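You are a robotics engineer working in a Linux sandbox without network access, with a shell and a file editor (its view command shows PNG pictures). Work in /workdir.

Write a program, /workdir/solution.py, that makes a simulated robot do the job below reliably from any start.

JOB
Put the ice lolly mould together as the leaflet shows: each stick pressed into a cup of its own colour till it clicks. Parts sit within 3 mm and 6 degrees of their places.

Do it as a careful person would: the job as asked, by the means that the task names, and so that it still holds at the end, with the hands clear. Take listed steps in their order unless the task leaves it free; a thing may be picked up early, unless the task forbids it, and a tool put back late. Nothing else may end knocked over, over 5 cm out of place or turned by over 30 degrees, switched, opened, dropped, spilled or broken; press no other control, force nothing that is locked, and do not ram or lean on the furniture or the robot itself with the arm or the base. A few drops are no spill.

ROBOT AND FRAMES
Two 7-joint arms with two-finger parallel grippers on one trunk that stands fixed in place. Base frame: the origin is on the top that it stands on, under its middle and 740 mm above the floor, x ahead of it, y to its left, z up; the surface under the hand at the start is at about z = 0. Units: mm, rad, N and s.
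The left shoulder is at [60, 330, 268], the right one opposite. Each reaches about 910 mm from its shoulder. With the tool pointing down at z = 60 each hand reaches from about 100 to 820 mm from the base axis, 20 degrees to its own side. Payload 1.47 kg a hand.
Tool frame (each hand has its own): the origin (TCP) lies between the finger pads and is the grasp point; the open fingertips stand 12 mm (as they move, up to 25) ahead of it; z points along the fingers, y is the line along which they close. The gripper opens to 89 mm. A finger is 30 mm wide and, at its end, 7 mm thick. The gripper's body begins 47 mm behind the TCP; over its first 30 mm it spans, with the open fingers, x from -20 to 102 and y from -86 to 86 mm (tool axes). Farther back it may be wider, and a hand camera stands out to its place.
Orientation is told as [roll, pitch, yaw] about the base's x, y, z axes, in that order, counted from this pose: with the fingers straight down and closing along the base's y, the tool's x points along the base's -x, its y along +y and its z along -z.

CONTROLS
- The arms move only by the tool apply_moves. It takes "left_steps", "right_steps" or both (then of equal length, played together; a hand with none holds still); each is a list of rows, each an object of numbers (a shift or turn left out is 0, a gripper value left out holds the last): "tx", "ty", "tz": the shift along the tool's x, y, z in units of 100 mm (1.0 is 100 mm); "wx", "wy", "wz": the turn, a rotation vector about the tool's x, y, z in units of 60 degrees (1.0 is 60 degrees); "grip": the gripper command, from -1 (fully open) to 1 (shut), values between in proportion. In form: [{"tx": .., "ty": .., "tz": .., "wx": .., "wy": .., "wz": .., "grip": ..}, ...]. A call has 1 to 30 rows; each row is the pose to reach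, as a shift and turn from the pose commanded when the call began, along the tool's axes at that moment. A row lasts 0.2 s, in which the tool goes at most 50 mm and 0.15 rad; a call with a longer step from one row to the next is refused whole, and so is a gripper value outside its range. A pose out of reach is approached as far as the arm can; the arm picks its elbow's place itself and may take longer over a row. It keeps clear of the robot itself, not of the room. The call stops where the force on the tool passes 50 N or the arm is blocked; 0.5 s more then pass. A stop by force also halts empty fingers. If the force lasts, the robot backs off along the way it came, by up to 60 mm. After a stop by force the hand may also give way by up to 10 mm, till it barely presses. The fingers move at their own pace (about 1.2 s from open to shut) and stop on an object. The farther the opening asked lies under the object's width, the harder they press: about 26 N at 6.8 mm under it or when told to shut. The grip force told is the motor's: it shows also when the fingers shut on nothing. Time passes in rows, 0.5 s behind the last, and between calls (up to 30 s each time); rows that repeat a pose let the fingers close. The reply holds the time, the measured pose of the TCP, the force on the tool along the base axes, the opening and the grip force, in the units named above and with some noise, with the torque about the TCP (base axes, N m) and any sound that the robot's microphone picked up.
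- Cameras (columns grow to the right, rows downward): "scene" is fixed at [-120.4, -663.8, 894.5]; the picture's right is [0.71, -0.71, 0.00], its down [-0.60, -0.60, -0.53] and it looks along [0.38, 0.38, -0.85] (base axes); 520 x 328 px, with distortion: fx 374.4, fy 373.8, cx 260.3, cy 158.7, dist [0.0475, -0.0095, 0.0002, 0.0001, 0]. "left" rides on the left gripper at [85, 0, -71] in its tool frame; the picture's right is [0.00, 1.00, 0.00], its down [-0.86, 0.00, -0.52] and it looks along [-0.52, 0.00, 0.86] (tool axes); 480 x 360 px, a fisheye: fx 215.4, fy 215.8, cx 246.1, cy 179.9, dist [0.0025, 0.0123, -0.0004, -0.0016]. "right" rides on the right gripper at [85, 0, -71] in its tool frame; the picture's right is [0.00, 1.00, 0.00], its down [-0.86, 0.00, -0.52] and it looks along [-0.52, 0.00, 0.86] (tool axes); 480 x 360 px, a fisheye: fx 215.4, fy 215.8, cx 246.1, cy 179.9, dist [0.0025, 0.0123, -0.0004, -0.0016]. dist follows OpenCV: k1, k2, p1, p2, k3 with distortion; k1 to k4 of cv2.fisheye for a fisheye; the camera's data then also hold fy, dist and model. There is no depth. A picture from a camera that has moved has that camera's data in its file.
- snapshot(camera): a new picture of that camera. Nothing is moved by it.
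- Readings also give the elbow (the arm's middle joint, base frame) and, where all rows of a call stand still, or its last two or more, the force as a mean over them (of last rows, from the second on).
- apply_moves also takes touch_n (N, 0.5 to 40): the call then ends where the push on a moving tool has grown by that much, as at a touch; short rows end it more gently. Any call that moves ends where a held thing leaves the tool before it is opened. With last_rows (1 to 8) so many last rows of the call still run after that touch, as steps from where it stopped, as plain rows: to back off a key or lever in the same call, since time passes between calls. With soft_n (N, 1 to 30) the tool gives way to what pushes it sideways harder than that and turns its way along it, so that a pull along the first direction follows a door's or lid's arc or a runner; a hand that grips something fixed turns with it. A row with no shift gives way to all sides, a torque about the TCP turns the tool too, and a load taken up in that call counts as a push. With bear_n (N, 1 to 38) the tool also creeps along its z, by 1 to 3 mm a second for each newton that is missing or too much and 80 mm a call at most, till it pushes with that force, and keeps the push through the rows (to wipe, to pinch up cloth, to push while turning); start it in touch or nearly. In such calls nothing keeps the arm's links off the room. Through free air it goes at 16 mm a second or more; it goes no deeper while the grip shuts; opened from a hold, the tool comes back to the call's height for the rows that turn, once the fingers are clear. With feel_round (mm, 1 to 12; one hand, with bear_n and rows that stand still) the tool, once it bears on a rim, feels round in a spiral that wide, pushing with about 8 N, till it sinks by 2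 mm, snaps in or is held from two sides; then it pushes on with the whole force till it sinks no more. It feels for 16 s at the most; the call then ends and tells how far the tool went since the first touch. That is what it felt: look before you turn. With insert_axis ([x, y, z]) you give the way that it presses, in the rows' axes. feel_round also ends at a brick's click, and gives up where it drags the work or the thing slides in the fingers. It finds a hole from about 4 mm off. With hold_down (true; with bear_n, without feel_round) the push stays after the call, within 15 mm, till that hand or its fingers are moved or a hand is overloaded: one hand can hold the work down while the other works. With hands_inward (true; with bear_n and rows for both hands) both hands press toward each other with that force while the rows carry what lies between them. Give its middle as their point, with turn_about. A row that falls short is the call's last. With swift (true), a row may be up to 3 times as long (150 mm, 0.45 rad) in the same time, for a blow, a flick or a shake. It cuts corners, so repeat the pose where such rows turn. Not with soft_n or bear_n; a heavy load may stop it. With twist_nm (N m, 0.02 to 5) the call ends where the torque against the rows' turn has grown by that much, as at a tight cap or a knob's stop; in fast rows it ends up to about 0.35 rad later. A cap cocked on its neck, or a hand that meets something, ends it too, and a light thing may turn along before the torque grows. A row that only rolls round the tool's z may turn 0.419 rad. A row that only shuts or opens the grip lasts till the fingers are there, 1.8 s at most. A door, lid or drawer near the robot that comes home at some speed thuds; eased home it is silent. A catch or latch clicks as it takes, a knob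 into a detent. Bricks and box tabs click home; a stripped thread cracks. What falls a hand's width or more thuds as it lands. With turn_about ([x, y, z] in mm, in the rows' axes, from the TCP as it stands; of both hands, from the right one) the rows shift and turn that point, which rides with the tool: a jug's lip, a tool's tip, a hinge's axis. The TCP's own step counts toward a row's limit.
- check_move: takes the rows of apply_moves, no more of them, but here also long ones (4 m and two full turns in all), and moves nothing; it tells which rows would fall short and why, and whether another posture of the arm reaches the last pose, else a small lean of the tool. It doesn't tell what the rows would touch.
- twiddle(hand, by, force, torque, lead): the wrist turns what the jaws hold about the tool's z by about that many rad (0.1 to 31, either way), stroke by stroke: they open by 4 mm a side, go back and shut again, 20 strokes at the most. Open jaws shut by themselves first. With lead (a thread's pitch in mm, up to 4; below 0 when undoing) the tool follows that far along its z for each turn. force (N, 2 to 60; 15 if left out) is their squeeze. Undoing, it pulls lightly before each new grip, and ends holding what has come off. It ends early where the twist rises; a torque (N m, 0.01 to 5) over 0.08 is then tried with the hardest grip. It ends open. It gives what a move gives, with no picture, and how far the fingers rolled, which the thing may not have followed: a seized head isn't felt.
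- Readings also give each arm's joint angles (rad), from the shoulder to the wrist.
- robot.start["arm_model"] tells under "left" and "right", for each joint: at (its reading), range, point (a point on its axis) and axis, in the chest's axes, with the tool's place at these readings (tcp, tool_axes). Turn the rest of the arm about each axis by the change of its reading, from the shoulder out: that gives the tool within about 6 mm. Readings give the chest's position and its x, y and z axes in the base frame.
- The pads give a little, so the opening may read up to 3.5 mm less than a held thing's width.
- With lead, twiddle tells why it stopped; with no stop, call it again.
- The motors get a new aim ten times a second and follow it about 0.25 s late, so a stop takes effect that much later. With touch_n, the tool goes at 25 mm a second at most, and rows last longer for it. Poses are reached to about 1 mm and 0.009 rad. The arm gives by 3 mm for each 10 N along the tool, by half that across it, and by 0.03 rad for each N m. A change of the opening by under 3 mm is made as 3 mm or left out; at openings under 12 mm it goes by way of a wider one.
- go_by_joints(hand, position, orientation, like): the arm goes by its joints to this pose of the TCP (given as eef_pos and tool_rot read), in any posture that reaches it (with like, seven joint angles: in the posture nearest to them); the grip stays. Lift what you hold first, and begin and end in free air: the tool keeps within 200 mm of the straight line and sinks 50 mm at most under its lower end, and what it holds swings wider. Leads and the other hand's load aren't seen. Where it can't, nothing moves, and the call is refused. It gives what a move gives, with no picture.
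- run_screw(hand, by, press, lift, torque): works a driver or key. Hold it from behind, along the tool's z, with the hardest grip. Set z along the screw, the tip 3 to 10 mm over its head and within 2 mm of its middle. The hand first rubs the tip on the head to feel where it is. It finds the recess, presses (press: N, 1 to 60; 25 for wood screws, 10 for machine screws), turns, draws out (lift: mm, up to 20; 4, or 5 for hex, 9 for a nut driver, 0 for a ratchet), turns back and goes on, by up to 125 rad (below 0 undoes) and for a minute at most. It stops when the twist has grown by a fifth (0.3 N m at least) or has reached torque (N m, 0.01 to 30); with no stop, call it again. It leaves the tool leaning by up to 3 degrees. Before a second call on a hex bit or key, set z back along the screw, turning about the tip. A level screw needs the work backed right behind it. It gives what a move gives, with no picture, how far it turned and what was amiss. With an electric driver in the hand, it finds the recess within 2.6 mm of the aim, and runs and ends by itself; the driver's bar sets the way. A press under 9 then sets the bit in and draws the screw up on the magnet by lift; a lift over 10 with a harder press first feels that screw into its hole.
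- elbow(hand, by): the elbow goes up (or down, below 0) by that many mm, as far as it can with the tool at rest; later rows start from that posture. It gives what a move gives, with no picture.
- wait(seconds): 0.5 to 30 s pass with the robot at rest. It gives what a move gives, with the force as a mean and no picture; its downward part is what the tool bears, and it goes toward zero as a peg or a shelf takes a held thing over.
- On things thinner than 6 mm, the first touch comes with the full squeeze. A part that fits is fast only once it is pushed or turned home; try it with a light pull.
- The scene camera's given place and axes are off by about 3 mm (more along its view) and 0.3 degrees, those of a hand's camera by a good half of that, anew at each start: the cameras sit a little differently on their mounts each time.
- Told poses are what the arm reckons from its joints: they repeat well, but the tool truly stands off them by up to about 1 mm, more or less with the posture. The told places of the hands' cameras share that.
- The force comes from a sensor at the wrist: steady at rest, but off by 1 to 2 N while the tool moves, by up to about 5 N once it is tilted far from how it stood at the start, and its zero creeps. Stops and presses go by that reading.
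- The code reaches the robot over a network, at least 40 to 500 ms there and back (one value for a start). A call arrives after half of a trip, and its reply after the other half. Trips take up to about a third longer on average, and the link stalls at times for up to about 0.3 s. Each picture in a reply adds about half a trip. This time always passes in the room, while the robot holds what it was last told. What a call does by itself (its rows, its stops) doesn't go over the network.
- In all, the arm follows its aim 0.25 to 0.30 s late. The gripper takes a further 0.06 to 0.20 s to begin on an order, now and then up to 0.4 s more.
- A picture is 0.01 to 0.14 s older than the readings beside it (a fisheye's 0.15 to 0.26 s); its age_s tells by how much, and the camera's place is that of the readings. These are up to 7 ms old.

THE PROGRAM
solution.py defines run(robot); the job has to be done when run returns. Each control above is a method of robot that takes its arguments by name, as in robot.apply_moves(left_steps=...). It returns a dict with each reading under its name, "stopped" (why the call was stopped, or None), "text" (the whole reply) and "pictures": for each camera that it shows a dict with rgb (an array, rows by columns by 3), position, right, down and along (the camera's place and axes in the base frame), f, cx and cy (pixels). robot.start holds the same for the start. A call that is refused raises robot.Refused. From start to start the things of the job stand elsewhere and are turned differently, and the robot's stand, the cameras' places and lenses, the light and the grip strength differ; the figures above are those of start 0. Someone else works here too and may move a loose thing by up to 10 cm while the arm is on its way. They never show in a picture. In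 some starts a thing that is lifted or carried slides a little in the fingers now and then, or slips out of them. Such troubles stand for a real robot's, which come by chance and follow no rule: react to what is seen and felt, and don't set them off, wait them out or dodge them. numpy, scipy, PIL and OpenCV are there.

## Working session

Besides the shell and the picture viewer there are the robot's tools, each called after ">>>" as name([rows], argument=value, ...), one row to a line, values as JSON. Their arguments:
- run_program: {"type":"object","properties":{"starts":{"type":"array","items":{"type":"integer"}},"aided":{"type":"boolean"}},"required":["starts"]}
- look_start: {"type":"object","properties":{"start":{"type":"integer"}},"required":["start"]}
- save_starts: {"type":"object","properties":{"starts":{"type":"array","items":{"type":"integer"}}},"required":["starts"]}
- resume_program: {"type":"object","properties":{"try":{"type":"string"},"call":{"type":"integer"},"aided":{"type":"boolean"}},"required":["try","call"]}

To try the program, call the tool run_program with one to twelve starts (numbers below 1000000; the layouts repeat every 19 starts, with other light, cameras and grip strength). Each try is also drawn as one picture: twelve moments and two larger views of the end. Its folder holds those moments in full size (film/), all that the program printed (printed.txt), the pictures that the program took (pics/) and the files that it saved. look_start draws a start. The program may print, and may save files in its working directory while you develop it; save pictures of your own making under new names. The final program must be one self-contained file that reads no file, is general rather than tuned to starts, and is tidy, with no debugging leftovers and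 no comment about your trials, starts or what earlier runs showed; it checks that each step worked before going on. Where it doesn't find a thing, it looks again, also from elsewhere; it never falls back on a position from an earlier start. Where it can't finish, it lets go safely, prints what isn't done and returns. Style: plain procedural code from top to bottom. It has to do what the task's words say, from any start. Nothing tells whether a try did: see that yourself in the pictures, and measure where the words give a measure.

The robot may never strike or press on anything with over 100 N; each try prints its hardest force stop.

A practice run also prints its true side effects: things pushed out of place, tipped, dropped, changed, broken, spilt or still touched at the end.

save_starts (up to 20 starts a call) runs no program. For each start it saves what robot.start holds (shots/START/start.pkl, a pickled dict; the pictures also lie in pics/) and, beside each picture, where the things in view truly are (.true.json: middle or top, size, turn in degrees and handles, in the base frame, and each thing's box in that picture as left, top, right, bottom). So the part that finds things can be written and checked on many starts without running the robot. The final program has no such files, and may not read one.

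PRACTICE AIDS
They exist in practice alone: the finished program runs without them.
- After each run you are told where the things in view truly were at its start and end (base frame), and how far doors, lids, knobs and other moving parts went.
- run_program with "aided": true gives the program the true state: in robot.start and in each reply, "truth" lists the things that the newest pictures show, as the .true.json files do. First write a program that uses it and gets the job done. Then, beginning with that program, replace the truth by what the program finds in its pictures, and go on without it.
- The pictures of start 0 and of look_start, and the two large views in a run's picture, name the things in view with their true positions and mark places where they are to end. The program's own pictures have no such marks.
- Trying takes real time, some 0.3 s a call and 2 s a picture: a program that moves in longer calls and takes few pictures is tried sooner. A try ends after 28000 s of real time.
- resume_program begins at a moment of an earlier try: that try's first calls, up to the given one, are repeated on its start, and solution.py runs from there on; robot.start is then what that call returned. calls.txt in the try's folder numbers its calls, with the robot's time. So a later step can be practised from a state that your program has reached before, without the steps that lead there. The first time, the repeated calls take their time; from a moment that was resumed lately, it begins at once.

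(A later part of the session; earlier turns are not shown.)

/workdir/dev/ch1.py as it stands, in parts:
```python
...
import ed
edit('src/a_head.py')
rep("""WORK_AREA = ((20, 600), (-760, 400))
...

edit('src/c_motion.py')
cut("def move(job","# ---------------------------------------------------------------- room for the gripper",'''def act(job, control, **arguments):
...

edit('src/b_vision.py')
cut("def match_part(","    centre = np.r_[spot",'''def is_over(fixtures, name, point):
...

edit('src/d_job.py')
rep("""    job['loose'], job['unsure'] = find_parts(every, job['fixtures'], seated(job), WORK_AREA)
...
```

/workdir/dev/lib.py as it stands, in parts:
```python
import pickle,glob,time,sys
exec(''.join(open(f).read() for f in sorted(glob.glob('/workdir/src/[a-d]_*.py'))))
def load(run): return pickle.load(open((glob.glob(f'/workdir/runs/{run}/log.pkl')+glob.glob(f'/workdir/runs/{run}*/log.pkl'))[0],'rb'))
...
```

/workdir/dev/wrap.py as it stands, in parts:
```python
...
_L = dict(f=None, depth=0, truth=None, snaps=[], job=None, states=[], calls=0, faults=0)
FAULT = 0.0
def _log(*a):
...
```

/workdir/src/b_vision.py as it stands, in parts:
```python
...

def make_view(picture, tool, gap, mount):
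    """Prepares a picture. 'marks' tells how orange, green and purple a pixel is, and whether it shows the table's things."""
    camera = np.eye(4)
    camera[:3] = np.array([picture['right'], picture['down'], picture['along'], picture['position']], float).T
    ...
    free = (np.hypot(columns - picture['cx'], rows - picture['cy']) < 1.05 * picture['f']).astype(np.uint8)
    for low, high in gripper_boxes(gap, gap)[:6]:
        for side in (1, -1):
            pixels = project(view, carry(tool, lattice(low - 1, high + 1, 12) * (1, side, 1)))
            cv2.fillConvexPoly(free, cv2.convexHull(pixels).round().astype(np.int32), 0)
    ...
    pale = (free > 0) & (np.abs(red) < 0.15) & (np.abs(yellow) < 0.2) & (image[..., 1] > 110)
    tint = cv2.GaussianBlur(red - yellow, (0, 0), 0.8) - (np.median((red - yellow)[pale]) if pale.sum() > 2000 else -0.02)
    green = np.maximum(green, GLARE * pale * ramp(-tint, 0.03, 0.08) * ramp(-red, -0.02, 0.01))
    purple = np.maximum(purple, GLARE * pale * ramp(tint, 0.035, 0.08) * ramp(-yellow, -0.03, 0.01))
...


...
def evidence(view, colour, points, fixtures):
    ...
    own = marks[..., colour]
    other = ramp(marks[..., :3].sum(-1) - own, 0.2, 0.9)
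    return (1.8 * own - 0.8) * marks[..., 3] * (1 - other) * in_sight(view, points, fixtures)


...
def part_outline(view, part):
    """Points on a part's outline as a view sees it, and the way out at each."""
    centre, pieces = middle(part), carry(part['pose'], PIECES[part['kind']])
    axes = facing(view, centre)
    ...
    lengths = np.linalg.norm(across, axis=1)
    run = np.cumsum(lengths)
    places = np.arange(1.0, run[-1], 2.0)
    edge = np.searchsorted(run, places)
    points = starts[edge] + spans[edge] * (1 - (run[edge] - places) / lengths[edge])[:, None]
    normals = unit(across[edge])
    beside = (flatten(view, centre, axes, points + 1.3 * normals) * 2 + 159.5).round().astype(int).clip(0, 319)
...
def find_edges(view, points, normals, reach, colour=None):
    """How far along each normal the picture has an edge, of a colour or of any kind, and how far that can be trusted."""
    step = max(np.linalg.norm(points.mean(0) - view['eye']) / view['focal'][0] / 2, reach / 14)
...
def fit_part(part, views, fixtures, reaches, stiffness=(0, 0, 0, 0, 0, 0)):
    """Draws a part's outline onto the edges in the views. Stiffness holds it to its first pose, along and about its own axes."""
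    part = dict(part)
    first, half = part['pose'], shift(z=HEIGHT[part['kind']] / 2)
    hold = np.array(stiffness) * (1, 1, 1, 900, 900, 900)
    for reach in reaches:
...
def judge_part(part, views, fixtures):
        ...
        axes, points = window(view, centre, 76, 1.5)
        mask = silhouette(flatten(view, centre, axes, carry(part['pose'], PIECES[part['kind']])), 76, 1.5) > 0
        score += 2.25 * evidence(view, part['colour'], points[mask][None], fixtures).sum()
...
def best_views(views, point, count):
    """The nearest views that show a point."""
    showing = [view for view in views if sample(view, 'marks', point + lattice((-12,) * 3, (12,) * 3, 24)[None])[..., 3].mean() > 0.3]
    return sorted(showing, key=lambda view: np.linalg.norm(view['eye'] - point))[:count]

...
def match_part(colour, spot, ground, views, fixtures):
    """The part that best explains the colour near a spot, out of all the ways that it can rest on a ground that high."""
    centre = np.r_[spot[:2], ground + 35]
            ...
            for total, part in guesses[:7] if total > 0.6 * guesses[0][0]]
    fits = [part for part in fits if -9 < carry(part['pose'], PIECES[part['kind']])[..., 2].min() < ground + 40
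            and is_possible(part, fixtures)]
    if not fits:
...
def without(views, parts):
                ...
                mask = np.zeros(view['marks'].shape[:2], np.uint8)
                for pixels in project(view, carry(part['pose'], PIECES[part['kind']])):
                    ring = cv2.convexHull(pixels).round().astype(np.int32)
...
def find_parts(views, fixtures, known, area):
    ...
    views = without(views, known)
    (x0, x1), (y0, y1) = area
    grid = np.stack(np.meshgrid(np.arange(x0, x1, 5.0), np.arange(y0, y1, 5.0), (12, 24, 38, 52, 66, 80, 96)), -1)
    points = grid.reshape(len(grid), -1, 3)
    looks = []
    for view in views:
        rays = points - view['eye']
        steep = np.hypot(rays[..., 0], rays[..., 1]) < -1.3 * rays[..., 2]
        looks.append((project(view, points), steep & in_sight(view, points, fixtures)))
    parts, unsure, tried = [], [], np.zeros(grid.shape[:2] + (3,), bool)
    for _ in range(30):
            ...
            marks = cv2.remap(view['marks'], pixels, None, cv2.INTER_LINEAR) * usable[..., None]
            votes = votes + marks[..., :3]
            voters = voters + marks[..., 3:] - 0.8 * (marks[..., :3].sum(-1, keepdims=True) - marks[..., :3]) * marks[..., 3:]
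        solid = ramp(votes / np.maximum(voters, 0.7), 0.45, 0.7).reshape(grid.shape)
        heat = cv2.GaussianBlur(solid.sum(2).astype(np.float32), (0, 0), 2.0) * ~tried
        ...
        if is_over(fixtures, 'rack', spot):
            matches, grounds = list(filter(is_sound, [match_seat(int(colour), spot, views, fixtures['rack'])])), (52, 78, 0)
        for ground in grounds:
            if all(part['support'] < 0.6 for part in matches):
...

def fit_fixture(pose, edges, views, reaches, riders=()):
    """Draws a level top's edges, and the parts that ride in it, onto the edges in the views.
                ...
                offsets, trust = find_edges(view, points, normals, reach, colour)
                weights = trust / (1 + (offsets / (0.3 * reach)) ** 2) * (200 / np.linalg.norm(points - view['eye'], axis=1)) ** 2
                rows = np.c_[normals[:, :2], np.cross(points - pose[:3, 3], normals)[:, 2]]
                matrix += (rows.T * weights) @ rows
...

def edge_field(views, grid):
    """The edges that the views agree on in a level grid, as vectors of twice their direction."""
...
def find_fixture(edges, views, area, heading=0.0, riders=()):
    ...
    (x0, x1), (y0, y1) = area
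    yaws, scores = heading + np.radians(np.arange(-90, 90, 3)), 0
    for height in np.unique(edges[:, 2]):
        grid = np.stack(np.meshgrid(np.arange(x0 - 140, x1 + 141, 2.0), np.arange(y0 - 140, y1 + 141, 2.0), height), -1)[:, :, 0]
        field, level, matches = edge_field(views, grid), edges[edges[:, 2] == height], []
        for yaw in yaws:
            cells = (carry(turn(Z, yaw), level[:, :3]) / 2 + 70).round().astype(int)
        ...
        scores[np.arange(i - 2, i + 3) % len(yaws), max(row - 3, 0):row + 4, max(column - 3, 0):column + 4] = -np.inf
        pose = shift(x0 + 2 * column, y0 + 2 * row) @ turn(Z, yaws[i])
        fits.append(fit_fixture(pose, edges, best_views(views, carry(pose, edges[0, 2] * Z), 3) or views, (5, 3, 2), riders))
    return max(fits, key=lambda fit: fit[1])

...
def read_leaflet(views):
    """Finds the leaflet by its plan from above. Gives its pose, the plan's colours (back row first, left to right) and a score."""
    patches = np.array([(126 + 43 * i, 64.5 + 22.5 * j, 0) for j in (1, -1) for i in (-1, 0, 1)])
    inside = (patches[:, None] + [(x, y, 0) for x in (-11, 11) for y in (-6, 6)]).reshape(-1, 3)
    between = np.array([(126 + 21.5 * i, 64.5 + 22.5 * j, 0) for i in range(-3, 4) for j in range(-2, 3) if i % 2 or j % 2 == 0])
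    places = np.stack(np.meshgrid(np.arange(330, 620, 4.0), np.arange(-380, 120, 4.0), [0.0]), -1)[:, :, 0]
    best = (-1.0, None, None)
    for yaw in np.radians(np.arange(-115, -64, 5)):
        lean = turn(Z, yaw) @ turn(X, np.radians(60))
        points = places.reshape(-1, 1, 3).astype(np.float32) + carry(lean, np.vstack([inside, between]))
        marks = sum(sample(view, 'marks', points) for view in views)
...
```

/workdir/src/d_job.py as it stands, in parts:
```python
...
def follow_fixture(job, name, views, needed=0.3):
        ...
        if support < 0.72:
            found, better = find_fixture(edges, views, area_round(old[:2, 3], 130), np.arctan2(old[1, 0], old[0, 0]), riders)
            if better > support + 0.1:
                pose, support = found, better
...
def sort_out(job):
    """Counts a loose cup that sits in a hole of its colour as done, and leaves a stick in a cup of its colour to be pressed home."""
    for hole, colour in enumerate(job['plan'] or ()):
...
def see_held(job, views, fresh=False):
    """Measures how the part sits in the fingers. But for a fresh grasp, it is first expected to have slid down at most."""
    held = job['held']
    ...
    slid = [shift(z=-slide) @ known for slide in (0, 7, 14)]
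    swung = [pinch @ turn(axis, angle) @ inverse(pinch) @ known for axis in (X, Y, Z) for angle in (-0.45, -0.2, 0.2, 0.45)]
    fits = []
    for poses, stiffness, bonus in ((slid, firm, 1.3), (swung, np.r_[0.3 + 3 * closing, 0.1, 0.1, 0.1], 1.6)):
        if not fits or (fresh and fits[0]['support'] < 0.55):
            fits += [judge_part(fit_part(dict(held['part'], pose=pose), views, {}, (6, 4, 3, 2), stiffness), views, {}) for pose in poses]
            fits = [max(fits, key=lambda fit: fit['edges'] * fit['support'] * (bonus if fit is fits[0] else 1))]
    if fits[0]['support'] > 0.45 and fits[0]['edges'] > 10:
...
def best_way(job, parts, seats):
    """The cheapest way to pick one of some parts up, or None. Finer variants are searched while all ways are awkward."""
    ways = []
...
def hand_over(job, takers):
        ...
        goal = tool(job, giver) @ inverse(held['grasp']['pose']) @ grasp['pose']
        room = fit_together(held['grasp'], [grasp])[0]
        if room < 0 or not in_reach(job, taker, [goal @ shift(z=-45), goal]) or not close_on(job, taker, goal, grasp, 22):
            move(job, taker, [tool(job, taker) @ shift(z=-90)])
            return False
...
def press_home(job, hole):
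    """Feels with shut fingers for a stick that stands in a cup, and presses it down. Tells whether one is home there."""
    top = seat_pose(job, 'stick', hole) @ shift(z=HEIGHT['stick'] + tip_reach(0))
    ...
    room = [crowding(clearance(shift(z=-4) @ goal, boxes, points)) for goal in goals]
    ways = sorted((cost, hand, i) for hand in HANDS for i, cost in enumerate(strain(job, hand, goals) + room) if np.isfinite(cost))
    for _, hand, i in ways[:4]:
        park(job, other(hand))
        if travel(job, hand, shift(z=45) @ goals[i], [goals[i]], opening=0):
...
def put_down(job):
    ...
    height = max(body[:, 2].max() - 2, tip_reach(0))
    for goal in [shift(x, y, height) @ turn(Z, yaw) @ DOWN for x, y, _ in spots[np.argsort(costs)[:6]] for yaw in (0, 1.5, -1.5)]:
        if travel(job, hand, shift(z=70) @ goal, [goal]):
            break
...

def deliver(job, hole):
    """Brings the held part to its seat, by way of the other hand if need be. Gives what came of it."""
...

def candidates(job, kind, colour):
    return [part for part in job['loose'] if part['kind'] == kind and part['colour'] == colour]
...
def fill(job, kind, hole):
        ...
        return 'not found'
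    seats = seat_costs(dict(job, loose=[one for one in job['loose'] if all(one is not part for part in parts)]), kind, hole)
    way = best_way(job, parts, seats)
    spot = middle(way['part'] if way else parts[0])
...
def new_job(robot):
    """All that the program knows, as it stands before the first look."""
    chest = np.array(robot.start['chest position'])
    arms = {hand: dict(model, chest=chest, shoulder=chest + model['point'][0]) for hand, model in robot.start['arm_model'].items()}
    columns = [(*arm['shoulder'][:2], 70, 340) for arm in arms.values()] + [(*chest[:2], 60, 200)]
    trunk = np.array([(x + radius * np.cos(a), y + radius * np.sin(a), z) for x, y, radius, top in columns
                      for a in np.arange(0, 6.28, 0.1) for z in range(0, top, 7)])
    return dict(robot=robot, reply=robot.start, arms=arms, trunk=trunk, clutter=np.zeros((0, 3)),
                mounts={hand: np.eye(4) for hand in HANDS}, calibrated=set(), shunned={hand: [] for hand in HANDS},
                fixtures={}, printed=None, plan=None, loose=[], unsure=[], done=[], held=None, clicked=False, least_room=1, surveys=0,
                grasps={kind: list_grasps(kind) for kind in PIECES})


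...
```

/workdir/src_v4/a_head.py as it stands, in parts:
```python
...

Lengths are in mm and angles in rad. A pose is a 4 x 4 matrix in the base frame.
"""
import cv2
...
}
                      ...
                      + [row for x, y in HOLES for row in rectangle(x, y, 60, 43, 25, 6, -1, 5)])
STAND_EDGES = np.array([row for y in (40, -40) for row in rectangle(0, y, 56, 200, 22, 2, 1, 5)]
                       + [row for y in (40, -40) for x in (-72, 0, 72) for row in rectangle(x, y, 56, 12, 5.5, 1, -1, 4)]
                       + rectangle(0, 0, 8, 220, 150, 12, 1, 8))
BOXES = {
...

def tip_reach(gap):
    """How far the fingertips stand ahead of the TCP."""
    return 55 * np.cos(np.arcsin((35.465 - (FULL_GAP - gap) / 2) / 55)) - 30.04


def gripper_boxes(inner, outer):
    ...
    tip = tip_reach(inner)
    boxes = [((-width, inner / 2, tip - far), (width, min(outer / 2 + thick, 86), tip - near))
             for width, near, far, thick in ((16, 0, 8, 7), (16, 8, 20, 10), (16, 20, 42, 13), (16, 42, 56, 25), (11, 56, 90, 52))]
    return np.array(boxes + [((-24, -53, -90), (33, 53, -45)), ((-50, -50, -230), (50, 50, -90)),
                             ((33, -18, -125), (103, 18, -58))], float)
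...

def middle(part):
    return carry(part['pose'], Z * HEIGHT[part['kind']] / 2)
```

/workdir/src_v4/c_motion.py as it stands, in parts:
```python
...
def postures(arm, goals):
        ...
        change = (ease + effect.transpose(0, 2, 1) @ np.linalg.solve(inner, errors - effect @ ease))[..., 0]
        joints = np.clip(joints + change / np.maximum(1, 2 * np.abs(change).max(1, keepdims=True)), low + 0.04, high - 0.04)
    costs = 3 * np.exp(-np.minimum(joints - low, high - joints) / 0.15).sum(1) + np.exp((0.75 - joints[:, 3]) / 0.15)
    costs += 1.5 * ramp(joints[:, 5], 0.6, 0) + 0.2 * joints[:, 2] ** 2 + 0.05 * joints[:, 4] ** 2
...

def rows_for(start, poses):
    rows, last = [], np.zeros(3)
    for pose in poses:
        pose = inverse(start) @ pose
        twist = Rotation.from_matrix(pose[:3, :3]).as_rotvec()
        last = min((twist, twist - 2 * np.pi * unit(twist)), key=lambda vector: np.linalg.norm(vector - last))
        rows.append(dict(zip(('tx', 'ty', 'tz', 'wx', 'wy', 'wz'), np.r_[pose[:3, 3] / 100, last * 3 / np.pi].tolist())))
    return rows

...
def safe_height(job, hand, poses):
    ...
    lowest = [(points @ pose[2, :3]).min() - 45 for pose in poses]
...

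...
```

```bash
cd /workdir/dev; cp -r ../src ../src_v5; python - <<'E'
exec(open('ed.py').read())
edit('src/a_head.py')
rep('''STAND_EDGES = np.array([row for y in (40, -40) for row in rectangle(0, y, 56, 200, 22, 2, 1, 5)]
                       + [row for y in (40, -40) for x in (-72, 0, 72) for row in rectangle(x, y, 56, 12, 5.5, 1, -1, 4)]
''','''SLOTS = [(x, y) for y in (40, -40) for x in (-72, 0, 72)]
STAND_EDGES = np.array([row for y in (40, -40) for row in rectangle(0, y, 56, 200, 22, 2, 1, 5)]
                       + [row for x, y in SLOTS for row in rectangle(x, y, 56, 12, 5.5, 1, -1, 4)]
''')
rep('''def tip_reach(gap):
    """How far the fingertips stand ahead of the TCP."""
    return 55 * np.cos(np.arcsin((35.465 - (FULL_GAP - gap) / 2) / 55)) - 30.04
''','''def tip_reach(opening):
    """How far the fingertips stand ahead of the TCP."""
    return 55 * np.cos(np.arcsin((35.465 - (FULL_GAP - opening) / 2) / 55)) - 30.04
''')
rep('''    boxes = [((-width, inner / 2, tip - far), (width, min(outer / 2 + thick, 86), tip - near))
             for width, near, far, thick in ((16, 0, 8, 7), (16, 8, 20, 10), (16, 20, 42, 13), (16, 42, 56, 25), (11, 56, 90, 52))]
''','''    finger = ((16, 0, 8, 7), (16, 8, 20, 10), (16, 20, 42, 13), (16, 42, 56, 25), (11, 56, 90, 52))
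    boxes = [((-width, inner / 2, tip - far), (width, min(outer / 2 + thick, 86), tip - near))
             for width, near, far, thick in finger]
''')
rep('''def middle(part):
    return carry(part['pose'], Z * HEIGHT[part['kind']] / 2)
''','''def middle(part):
    return carry(part['pose'], Z * HEIGHT[part['kind']] / 2)


def corners_of(part):
    return carry(part['pose'], PIECES[part['kind']])
''')

edit('src/b_vision.py')
rep('''def make_view(picture, tool, gap, mount):
    """Prepares a picture. 'marks' tells how orange, green and purple a pixel is, and whether it shows the table's things."""
''','''def make_view(picture, tcp, opening, mount):
    """Prepares a picture. Its 'marks' tell how orange, green and purple a pixel is, and whether it is of use."""
''')
rep("gripper_boxes(gap, gap)[:6]","gripper_boxes(opening, opening)[:6]")
rep("carry(tool, lattice(low - 1","carry(tcp, lattice(low - 1")
rep('''    tint = cv2.GaussianBlur(red - yellow, (0, 0), 0.8) - (np.median((red - yellow)[pale]) if pale.sum() > 2000 else -0.02)
''','''    neutral = np.median((red - yellow)[pale]) if pale.sum() > 2000 else -0.02
    tint = cv2.GaussianBlur(red - yellow, (0, 0), 0.8) - neutral
''')
rep('''    other = ramp(marks[..., :3].sum(-1) - own, 0.2, 0.9)
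    return (1.8 * own - 0.8) * marks[..., 3] * (1 - other) * in_sight''','''    foreign = ramp(marks[..., :3].sum(-1) - own, 0.2, 0.9)
    return (1.8 * own - 0.8) * marks[..., 3] * (1 - foreign) * in_sight''')
rep('''    run = np.cumsum(lengths)
    places = np.arange(1.0, run[-1], 2.0)
    edge = np.searchsorted(run, places)
    points = starts[edge] + spans[edge] * (1 - (run[edge] - places) / lengths[edge])[:, None]
''','''    covered = np.cumsum(lengths)
    places = np.arange(1.0, covered[-1], 2.0)
    edge = np.searchsorted(covered, places)
    points = starts[edge] + spans[edge] * (1 - (covered[edge] - places) / lengths[edge])[:, None]
''')
rep("middle(part), carry(part['pose'], PIECES[part['kind']])","middle(part), corners_of(part)")
rep("flatten(view, centre, axes, carry(part['pose'], PIECES[part['kind']])), 76","flatten(view, centre, axes, corners_of(part)), 76")
rep('''    fits = [part for part in fits if -9 < carry(part['pose'], PIECES[part['kind']])[..., 2].min() < ground + 40
            and is_possible(part, fixtures)]''','''    fits = [part for part in fits if -9 < corners_of(part)[..., 2].min() < ground + 40 and is_possible(part, fixtures)]''')
rep("project(view, carry(part['pose'], PIECES[part['kind']]))","project(view, corners_of(part))")
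rep('''    """How far along each normal the picture has an edge, of a colour or of any kind, and how far that can be trusted."""''',
'''    """How far along each normal the picture has an edge, of a colour or of any kind, and how sure that is."""''')
rep('''    """Draws a part's outline onto the edges in the views. Stiffness holds it to its first pose, along and about its own axes."""''',
'''    """Draws a part's outline onto the edges in the views.

    Stiffness holds it to its first pose, along and about its own axes.
    """''')
rep('''    showing = [view for view in views if sample(view, 'marks', point + lattice((-12,) * 3, (12,) * 3, 24)[None])[..., 3].mean() > 0.3]
''','''    cube = point + lattice((-12,) * 3, (12,) * 3, 24)[None]
    showing = [view for view in views if sample(view, 'marks', cube)[..., 3].mean() > 0.3]
''')
rep('''    """The part that best explains the colour near a spot, out of all the ways that it can rest on a ground that high."""''',
'''    """The part that best explains the colour near a spot, of all the ways that one can rest on a ground so high."""''')
rep('''            votes = votes + marks[..., :3]
            voters = voters + marks[..., 3:] - 0.8 * (marks[..., :3].sum(-1, keepdims=True) - marks[..., :3]) * marks[..., 3:]
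''','''            own, valid = marks[..., :3], marks[..., 3:]
            votes = votes + own
            voters = voters + valid - 0.8 * (own.sum(-1, keepdims=True) - own) * valid
''')
rep('''            matches, grounds = list(filter(is_sound, [match_seat(int(colour), spot, views, fixtures['rack'])])), (52, 78, 0)
''','''            matches += filter(is_sound, [match_seat(int(colour), spot, views, fixtures['rack'])])
            grounds = (52, 78, 0)
''')
rep('''                weights = trust / (1 + (offsets / (0.3 * reach)) ** 2) * (200 / np.linalg.norm(points - view['eye'], axis=1)) ** 2
''','''                weights = edge_weights(view, points, offsets / reach, trust)
''')
rep('''            rays = points - view['eye']
            weights = trust / (1 + (offsets / (0.3 * reach)) ** 2) * (200 / np.linalg.norm(rays, axis=1)) ** 2
            rows = np.c_[-normals @ view['axes'], -np.cross(rays, normals) @ view['axes'],
''','''            weights = edge_weights(view, points, offsets / reach, trust)
            rows = np.c_[-normals @ view['axes'], -np.cross(points - view['eye'], normals) @ view['axes'],
''')
rep('''def fit_fixture(pose''','''def edge_weights(view, points, misses, trust):
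    """An edge counts the less, the farther it is from the camera and from where it was expected."""
    return trust / (1 + (misses / 0.3) ** 2) * (200 / np.linalg.norm(points - view['eye'], axis=1)) ** 2


def fit_fixture(pose''')
rep('''def edge_field(views, grid):''','''def level_grid(area, step, height, margin=0):
    """Points in rows and columns over an area."""
    xs, ys = (np.arange(low - margin, high + margin, float(step)) for low, high in area)
    return np.stack(np.meshgrid(xs, ys, [height]), -1)[:, :, 0]


def edge_field(views, grid):''')
rep('''    (x0, x1), (y0, y1) = area
    yaws, scores = heading''','''    yaws, scores = heading''')
rep('''        grid = np.stack(np.meshgrid(np.arange(x0 - 140, x1 + 141, 2.0), np.arange(y0 - 140, y1 + 141, 2.0), height), -1)[:, :, 0]
        field, level, matches = edge_field(views, grid), edges[edges[:, 2] == height], []
''','''        field = edge_field(views, level_grid(area, 2, height, 140))
        level, matches = edges[edges[:, 2] == height], []
''')
rep('''        pose = shift(x0 + 2 * column, y0 + 2 * row) @ turn(Z, yaws[i])
        fits.append(fit_fixture(pose, edges, best_views(views, carry(pose, edges[0, 2] * Z), 3) or views, (5, 3, 2), riders))
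''','''        pose = shift(area[0][0] + 2 * column, area[1][0] + 2 * row) @ turn(Z, yaws[i])
        near = best_views(views, carry(pose, edges[0, 2] * Z), 3)
        fits.append(fit_fixture(pose, edges, near or views, (5, 3, 2), riders))
''')
rep('''    (x0, x1), (y0, y1) = area
    grid = np.stack(np.meshgrid(np.arange(x0, x1, 10.0), np.arange(y0, y1, 10.0), [20.0]), -1)[:, :, 0]
    share = sum(sample(view, 'clutter', grid) for view in views) / (0.5 + sum(sample(view, 'marks', grid)[..., 3] for view in views))
''','''    grid = level_grid(area, 10, 20)
    voters = 0.5 + sum(sample(view, 'marks', grid)[..., 3] for view in views)
    share = sum(sample(view, 'clutter', grid) for view in views) / voters
''')
rep('''    """Finds the leaflet by its plan from above. Gives its pose, the plan's colours (back row first, left to right) and a score."""''',
'''    """Finds the leaflet, which leans behind the work, by its plan of the rack.

    Gives its pose, the plan's colours (back row first, left to right) and a score.
    """''')
rep('''    between = np.array([(126 + 21.5 * i, 64.5 + 22.5 * j, 0) for i in range(-3, 4) for j in range(-2, 3) if i % 2 or j % 2 == 0])
    places = np.stack(np.meshgrid(np.arange(330, 620, 4.0), np.arange(-380, 120, 4.0), [0.0]), -1)[:, :, 0]
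''','''    blanks = np.array([(126 + 21.5 * i, 64.5 + 22.5 * j, 0) for i in range(-3, 4) for j in range(-2, 3)
                       if i % 2 or j % 2 == 0])
    places = level_grid(((330, 620), (-380, 120)), 4, 0)
''')
rep("np.vstack([inside, between])","np.vstack([inside, blanks])")

edit('src/c_motion.py')
rep('''        joints = np.clip(joints + change / np.maximum(1, 2 * np.abs(change).max(1, keepdims=True)), low + 0.04, high - 0.04)
''','''        change /= np.maximum(1, 2 * np.abs(change).max(1, keepdims=True))
        joints = np.clip(joints + change, low + 0.04, high - 0.04)
''')
rep('''def rows_for(start, poses):
''','''def rows_for(start, poses):
    """The rows of a call that lead from a pose through others."""
''')
rep('''        rows.append(dict(zip(('tx', 'ty', 'tz', 'wx', 'wy', 'wz'), np.r_[pose[:3, 3] / 100, last * 3 / np.pi].tolist())))
''','''        values = np.r_[pose[:3, 3] / 100, last * 3 / np.pi].tolist()
        rows.append(dict(zip(('tx', 'ty', 'tz', 'wx', 'wy', 'wz'), values)))
''')
rep('''    """How high the TCP must be for the gripper and what it holds to pass over all things, turned as in any of the poses."""
    top = max([100] + [carry(part['pose'], PIECES[part['kind']])[..., 2].max() for part in job['loose'] + seated(job)])
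    points = np.vstack([lattice(low, high, 200) * (1, side, 1) for low, high in gripper_boxes(0, FULL_GAP) for side in (1, -1)])
''','''    """How high the TCP must be for the hand and its load to pass over all things, turned as in any of the poses."""
    top = max([100] + [corners_of(part)[..., 2].max() for part in job['loose'] + seated(job)])
    points = np.vstack([lattice(low, high, 200) * (1, side, 1)
                        for low, high in gripper_boxes(0, FULL_GAP) for side in (1, -1)])
''')
rep('''        way = [start, up] + [outside(job, pose, radius) for pose in [up] + between(up, over, 88, 0.41, spin)] + [over, goal]
''','''        across = [outside(job, pose, radius) for pose in [up] + between(up, over, 88, 0.41, spin)]
        way = [start, up] + across + [over, goal]
''')
rep('''    """All grasps of a part, as poses of the tool in the part's frame, in which the fingers meet only the place meant."""''',
'''    """All grasps in which the fingers meet a part only where meant, as poses of the tool in the part's frame."""''')
rep('''            costs[i] = [crowding(room_for(grasp, seat @ flip, 12, points)) + 3 * lean + 25 * max(0, lean - 0.2) for flip in flips]
''','''            costs[i] = [crowding(room_for(grasp, seat @ flip, 12, points)) for flip in flips]
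            costs[i] += 3 * lean + 25 * max(0, lean - 0.2)
''')
rep('''    return np.array([point_room(grasp['pose'], gripper_boxes(grasp['width'], grasp['width'] + 18), points) for grasp in taker])
''','''    return np.array([point_room(grasp['pose'], gripper_boxes(grasp['width'], grasp['width'] + 18), points)
                     for grasp in takers])
''')
rep('''def fit_together(giver, taker):
    """The clearance between two grippers that hold the same part."""''','''def fit_together(giver, takers):
    """The clearance between two grippers that hold the same part, for each of the second one's grasps."""''')

edit('src/d_job.py')
rep('''            found, better = find_fixture(edges, views, area_round(old[:2, 3], 130), np.arctan2(old[1, 0], old[0, 0]), riders)
''','''            heading = np.arctan2(old[1, 0], old[0, 0])
            found, better = find_fixture(edges, views, area_round(old[:2, 3], 130), heading, riders)
''')
rep('''    """Counts a loose cup that sits in a hole of its colour as done, and leaves a stick in a cup of its colour to be pressed home."""''',
'''    """Counts a loose cup that sits in its hole as done, and leaves a stick in its cup to be pressed home."""''')
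rep('''    """Measures how the part sits in the fingers. But for a fresh grasp, it is first expected to have slid down at most."""''',
'''    """Measures how the part sits in the fingers: it may have slid down, and in a fresh grasp it may have swung."""''')
rep('''    swung = [pinch @ turn(axis, angle) @ inverse(pinch) @ known for axis in (X, Y, Z) for angle in (-0.45, -0.2, 0.2, 0.45)]
''','''    swung = [pinch @ turn(axis, angle) @ inverse(pinch) @ known
             for axis in (X, Y, Z) for angle in (-0.45, -0.2, 0.2, 0.45)]
''')
rep('''            fits += [judge_part(fit_part(dict(held['part'], pose=pose), views, {}, (6, 4, 3, 2), stiffness), views, {}) for pose in poses]
''','''            for pose in poses:
                fit = fit_part(dict(held['part'], pose=pose), views, {}, (6, 4, 3, 2), stiffness)
                fits.append(judge_part(fit, views, {}))
''')
rep('''    """The cheapest way to pick one of some parts up, or None. Finer variants are searched while all ways are awkward."""''',
'''    """The cheapest way to pick one of some parts up, or None. Finer variants are tried while all ways are awkward."""''')
rep('''        room = fit_together(held['grasp'], [grasp])[0]
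        if room < 0 or not in_reach(job, taker, [goal @ shift(z=-45), goal]) or not close_on(job, taker, goal, grasp, 22):
''','''        fits = fit_together(held['grasp'], [grasp])[0] >= 0 and in_reach(job, taker, [goal @ shift(z=-45), goal])
        if not fits or not close_on(job, taker, goal, grasp, 22):
''')
rep('''    """Feels with shut fingers for a stick that stands in a cup, and presses it down. Tells whether one is home there."""''',
'''    """Feels with shut fingers for a stick in a cup and presses it down. Tells whether one is home there."""''')
rep('''    ways = sorted((cost, hand, i) for hand in HANDS for i, cost in enumerate(strain(job, hand, goals) + room) if np.isfinite(cost))
''','''    ways = sorted((cost, hand, i) for hand in HANDS for i, cost in enumerate(strain(job, hand, goals) + room)
                  if np.isfinite(cost))
''')
rep('''    for goal in [shift(x, y, height) @ turn(Z, yaw) @ DOWN for x, y, _ in spots[np.argsort(costs)[:6]] for yaw in (0, 1.5, -1.5)]:
''','''    spots = spots[np.argsort(costs)[:6]]
    for goal in [shift(x, y, height) @ turn(Z, yaw) @ DOWN for x, y, _ in spots for yaw in (0, 1.5, -1.5)]:
''')
cut('def deliver(job, hole):','def candidates(','''def ways_to_regrasp(job, hole, cost):
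    """Grasps by the other hand that lead to a seat, at once or by handing the part back, each with its cost."""
    hand, grasp, kind = job['held']['hand'], job['held']['grasp'], job['held']['part']['kind']
    seats = seat_costs(job, kind, hole)
    takers, back = ways_on(job, kind, grasp, seats[other(hand)]), 8 + seats[hand].min()
    if back >= min([cost - 6] + [way[0] for way in takers]):
        return takers
    leans = np.array([abs(one['pose'][2, 2]) for one in job['grasps'][kind]])
    sideways = ways_on(job, kind, grasp, np.where(leans < 0.3, leans, np.inf))
    return [(back + extra, one) for extra, one in sideways if ways_on(job, kind, one, seats[hand])]


def deliver(job, hole):
    """Brings the held part to its seat, by way of the other hand if need be. Gives what came of it."""
    kind, outcomes = job['held']['part']['kind'], []
    while len(outcomes) < 9 and outcomes.count('stuck') < 2 and 'rack lost' not in outcomes:
        costs, flips = ways_to_seat(job, job['held']['hand'], [job['held']['grasp']], kind, hole)
        cost = costs.min()
        takers = ways_to_regrasp(job, hole, cost) if cost > 8 else []
        if takers and takers[0][0] + 6 < min(cost, 30):
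            outcomes.append(hand_over(job, takers[:4]))
        else:
            outcomes.append(seat_held(job, hole, flips[costs.argmin()]) if cost < 30 else 'stuck')
        if not job['held']:
            return outcomes[-1]
    put_down(job)
    return 'put down'


''')
rep('''    seats = seat_costs(dict(job, loose=[one for one in job['loose'] if all(one is not part for part in parts)]), kind, hole)
''','''    rest = [one for one in job['loose'] if all(one is not part for part in parts)]
    seats = seat_costs(dict(job, loose=rest), kind, hole)
''')
rep('''    arms = {hand: dict(model, chest=chest, shoulder=chest + model['point'][0]) for hand, model in robot.start['arm_model'].items()}
''','''    arms = {hand: dict(model, chest=chest, shoulder=chest + model['point'][0])
            for hand, model in robot.start['arm_model'].items()}
''')
rep('''    return dict(robot=robot, reply=robot.start, arms=arms, trunk=trunk, clutter=np.zeros((0, 3)),
                mounts={hand: np.eye(4) for hand in HANDS}, calibrated=set(), shunned={hand: [] for hand in HANDS},
                fixtures={}, printed=None, plan=None, loose=[], unsure=[], done=[], held=None, clicked=False, least_room=1, surveys=0,
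                grasps={kind: list_grasps(kind) for kind in PIECES})
''','''    return dict(robot=robot, reply=robot.start, arms=arms, trunk=trunk, clutter=np.zeros((0, 3)),
                mounts={hand: np.eye(4) for hand in HANDS}, calibrated=set(), shunned={hand: [] for hand in HANDS},
                grasps={kind: list_grasps(kind) for kind in PIECES}, least_room=1, surveys=0,
                fixtures={}, printed=None, plan=None, loose=[], unsure=[], done=[], held=None, clicked=False)
''')
E
cd ..; ./mk.sh final; awk 'length($0)>120 {print FNR": "$0}' solution.py
```

```text
1588 solution.py
```

```bash
cd /workdir/dev; python - <<'E'
exec(open('ed.py').read())
edit('src/d_job.py')
rep('''    """All that the program knows, as it stands before the first look."""
''','''    """All that the program knows, as it stands before the first look.

    fixtures: the poses of the rack, the stand and the leaflet; plan: the colour for each hole;
    loose: the parts still to be seated; unsure: coloured spots that want a closer look;
    done: the kind and hole of each seated part; held: the part in a hand, with the grasp;
    mounts: the corrections of the cameras' poses; shunned: poses that did not work, each with a penalty.
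    """
''')
edit('src/a_head.py')
rep('''
Lengths are in mm and angles''','''
The hand cameras find the leaflet, the rack, the stick stand and the parts by fitting their shapes to the pictures.
Each part is picked up, passed to the other hand if that seats it better, measured in the fingers and put in by feel.

Lengths are in mm and angles''')
E
cat > t53.py <<'E'
import sys,glob,pickle
src=sys.argv[1]
code=open('lib.py').read().replace("/workdir/src/",f"/workdir/{src}/")
exec(code)
for name in ('018_start30','018_start43'):
    r=rec(name); job=jobof(r,0)
    views=[vw(r,i) for i in range(6)]
    p,plan,sc=read_leaflet(views); print(p[:3,3],plan,round(sc,4))
    print(len(find_clutter(views,WORK_AREA)))
    for e in (RACK_EDGES,STAND_EDGES):
        p,s=find_fixture(e,views,area_round(np.mean([v['eye'] for v in views],0),330)); print(p[:2,3].round(3),round(s,4))
    m,p=fit_mount(job['fixtures']['rack'],[vw(r,i) for i in (6,7,8)]); print(m[:3,3].round(4))
    f,u=find_parts(views,job['fixtures'],[],WORK_AREA); print(np.array([middle(q) for q in f]).sum(0).round(3),len(f))
    s=seat_costs(job,'cup',1); print({h:np.sort(v)[:3].round(3) for h,v in s.items()})
    w=best_way(job,candidates(job,'cup',0),s); print(round(w['cost'],3),w['hand'])
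E
python t53.py src_v5 > /tmp/a.txt; python t53.py src > /tmp/b.txt; diff /tmp/a.txt /tmp/b.txt && cat /tmp/b.txt; cd ..; ./mk.sh; sed -i 's/^FAULT = 0.0/FAULT = 0.1/' solution.py; awk 'length($0)>120' src/*.py | wc -l
```

```text
[ 462. -156.    0.] [1, 0, 2, 2, 0, 1] 0.6992
1472
[ 250.593 -215.298] 0.8613
[ 282.295 -454.388] 0.6022
[ 0.0068 -0.0104  0.1081]
[ 3563.444 -2764.807   517.993] 12
{'left': array([0.044, 0.044, 0.045]), 'right': array([0.76, 0.76, 0.78])}
1711 solution.py
0Traceback (most recent call last):
  File "/workdir/dev/t53.py", line 15, in <module>
    w=best_way(job,candidates(job,'cup',0),s); print(round(w['cost'],3),w['hand'])
                                                           ~^^^^^^^^
TypeError: 'NoneType' object is not subscriptable
Traceback (most recent call last):
  File "/workdir/dev/t53.py", line 15, in <module>
    w=best_way(job,candidates(job,'cup',0),s); print(round(w['cost'],3),w['hand'])
                                                           ~^^^^^^^^
TypeError: 'NoneType' object is not subscriptable
```

```bash
cd /workdir/dev; sed -i 's/job=jobof(r,0)/job=jobof(r,1)/' t53.py; python t53.py src_v5 > /tmp/a.txt; python t53.py src > /tmp/b.txt; diff /tmp/a.txt /tmp/b.txt && echo SAME; tail -4 /tmp/b.txt
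```

```text
SAME
[ 0.0359 -0.099   0.1848]
[ 3450.906 -2715.511   490.623] 12
{'left': array([0.041, 0.041, 0.041]), 'right': array([0.235, 0.235, 0.237])}
0.506 left
```

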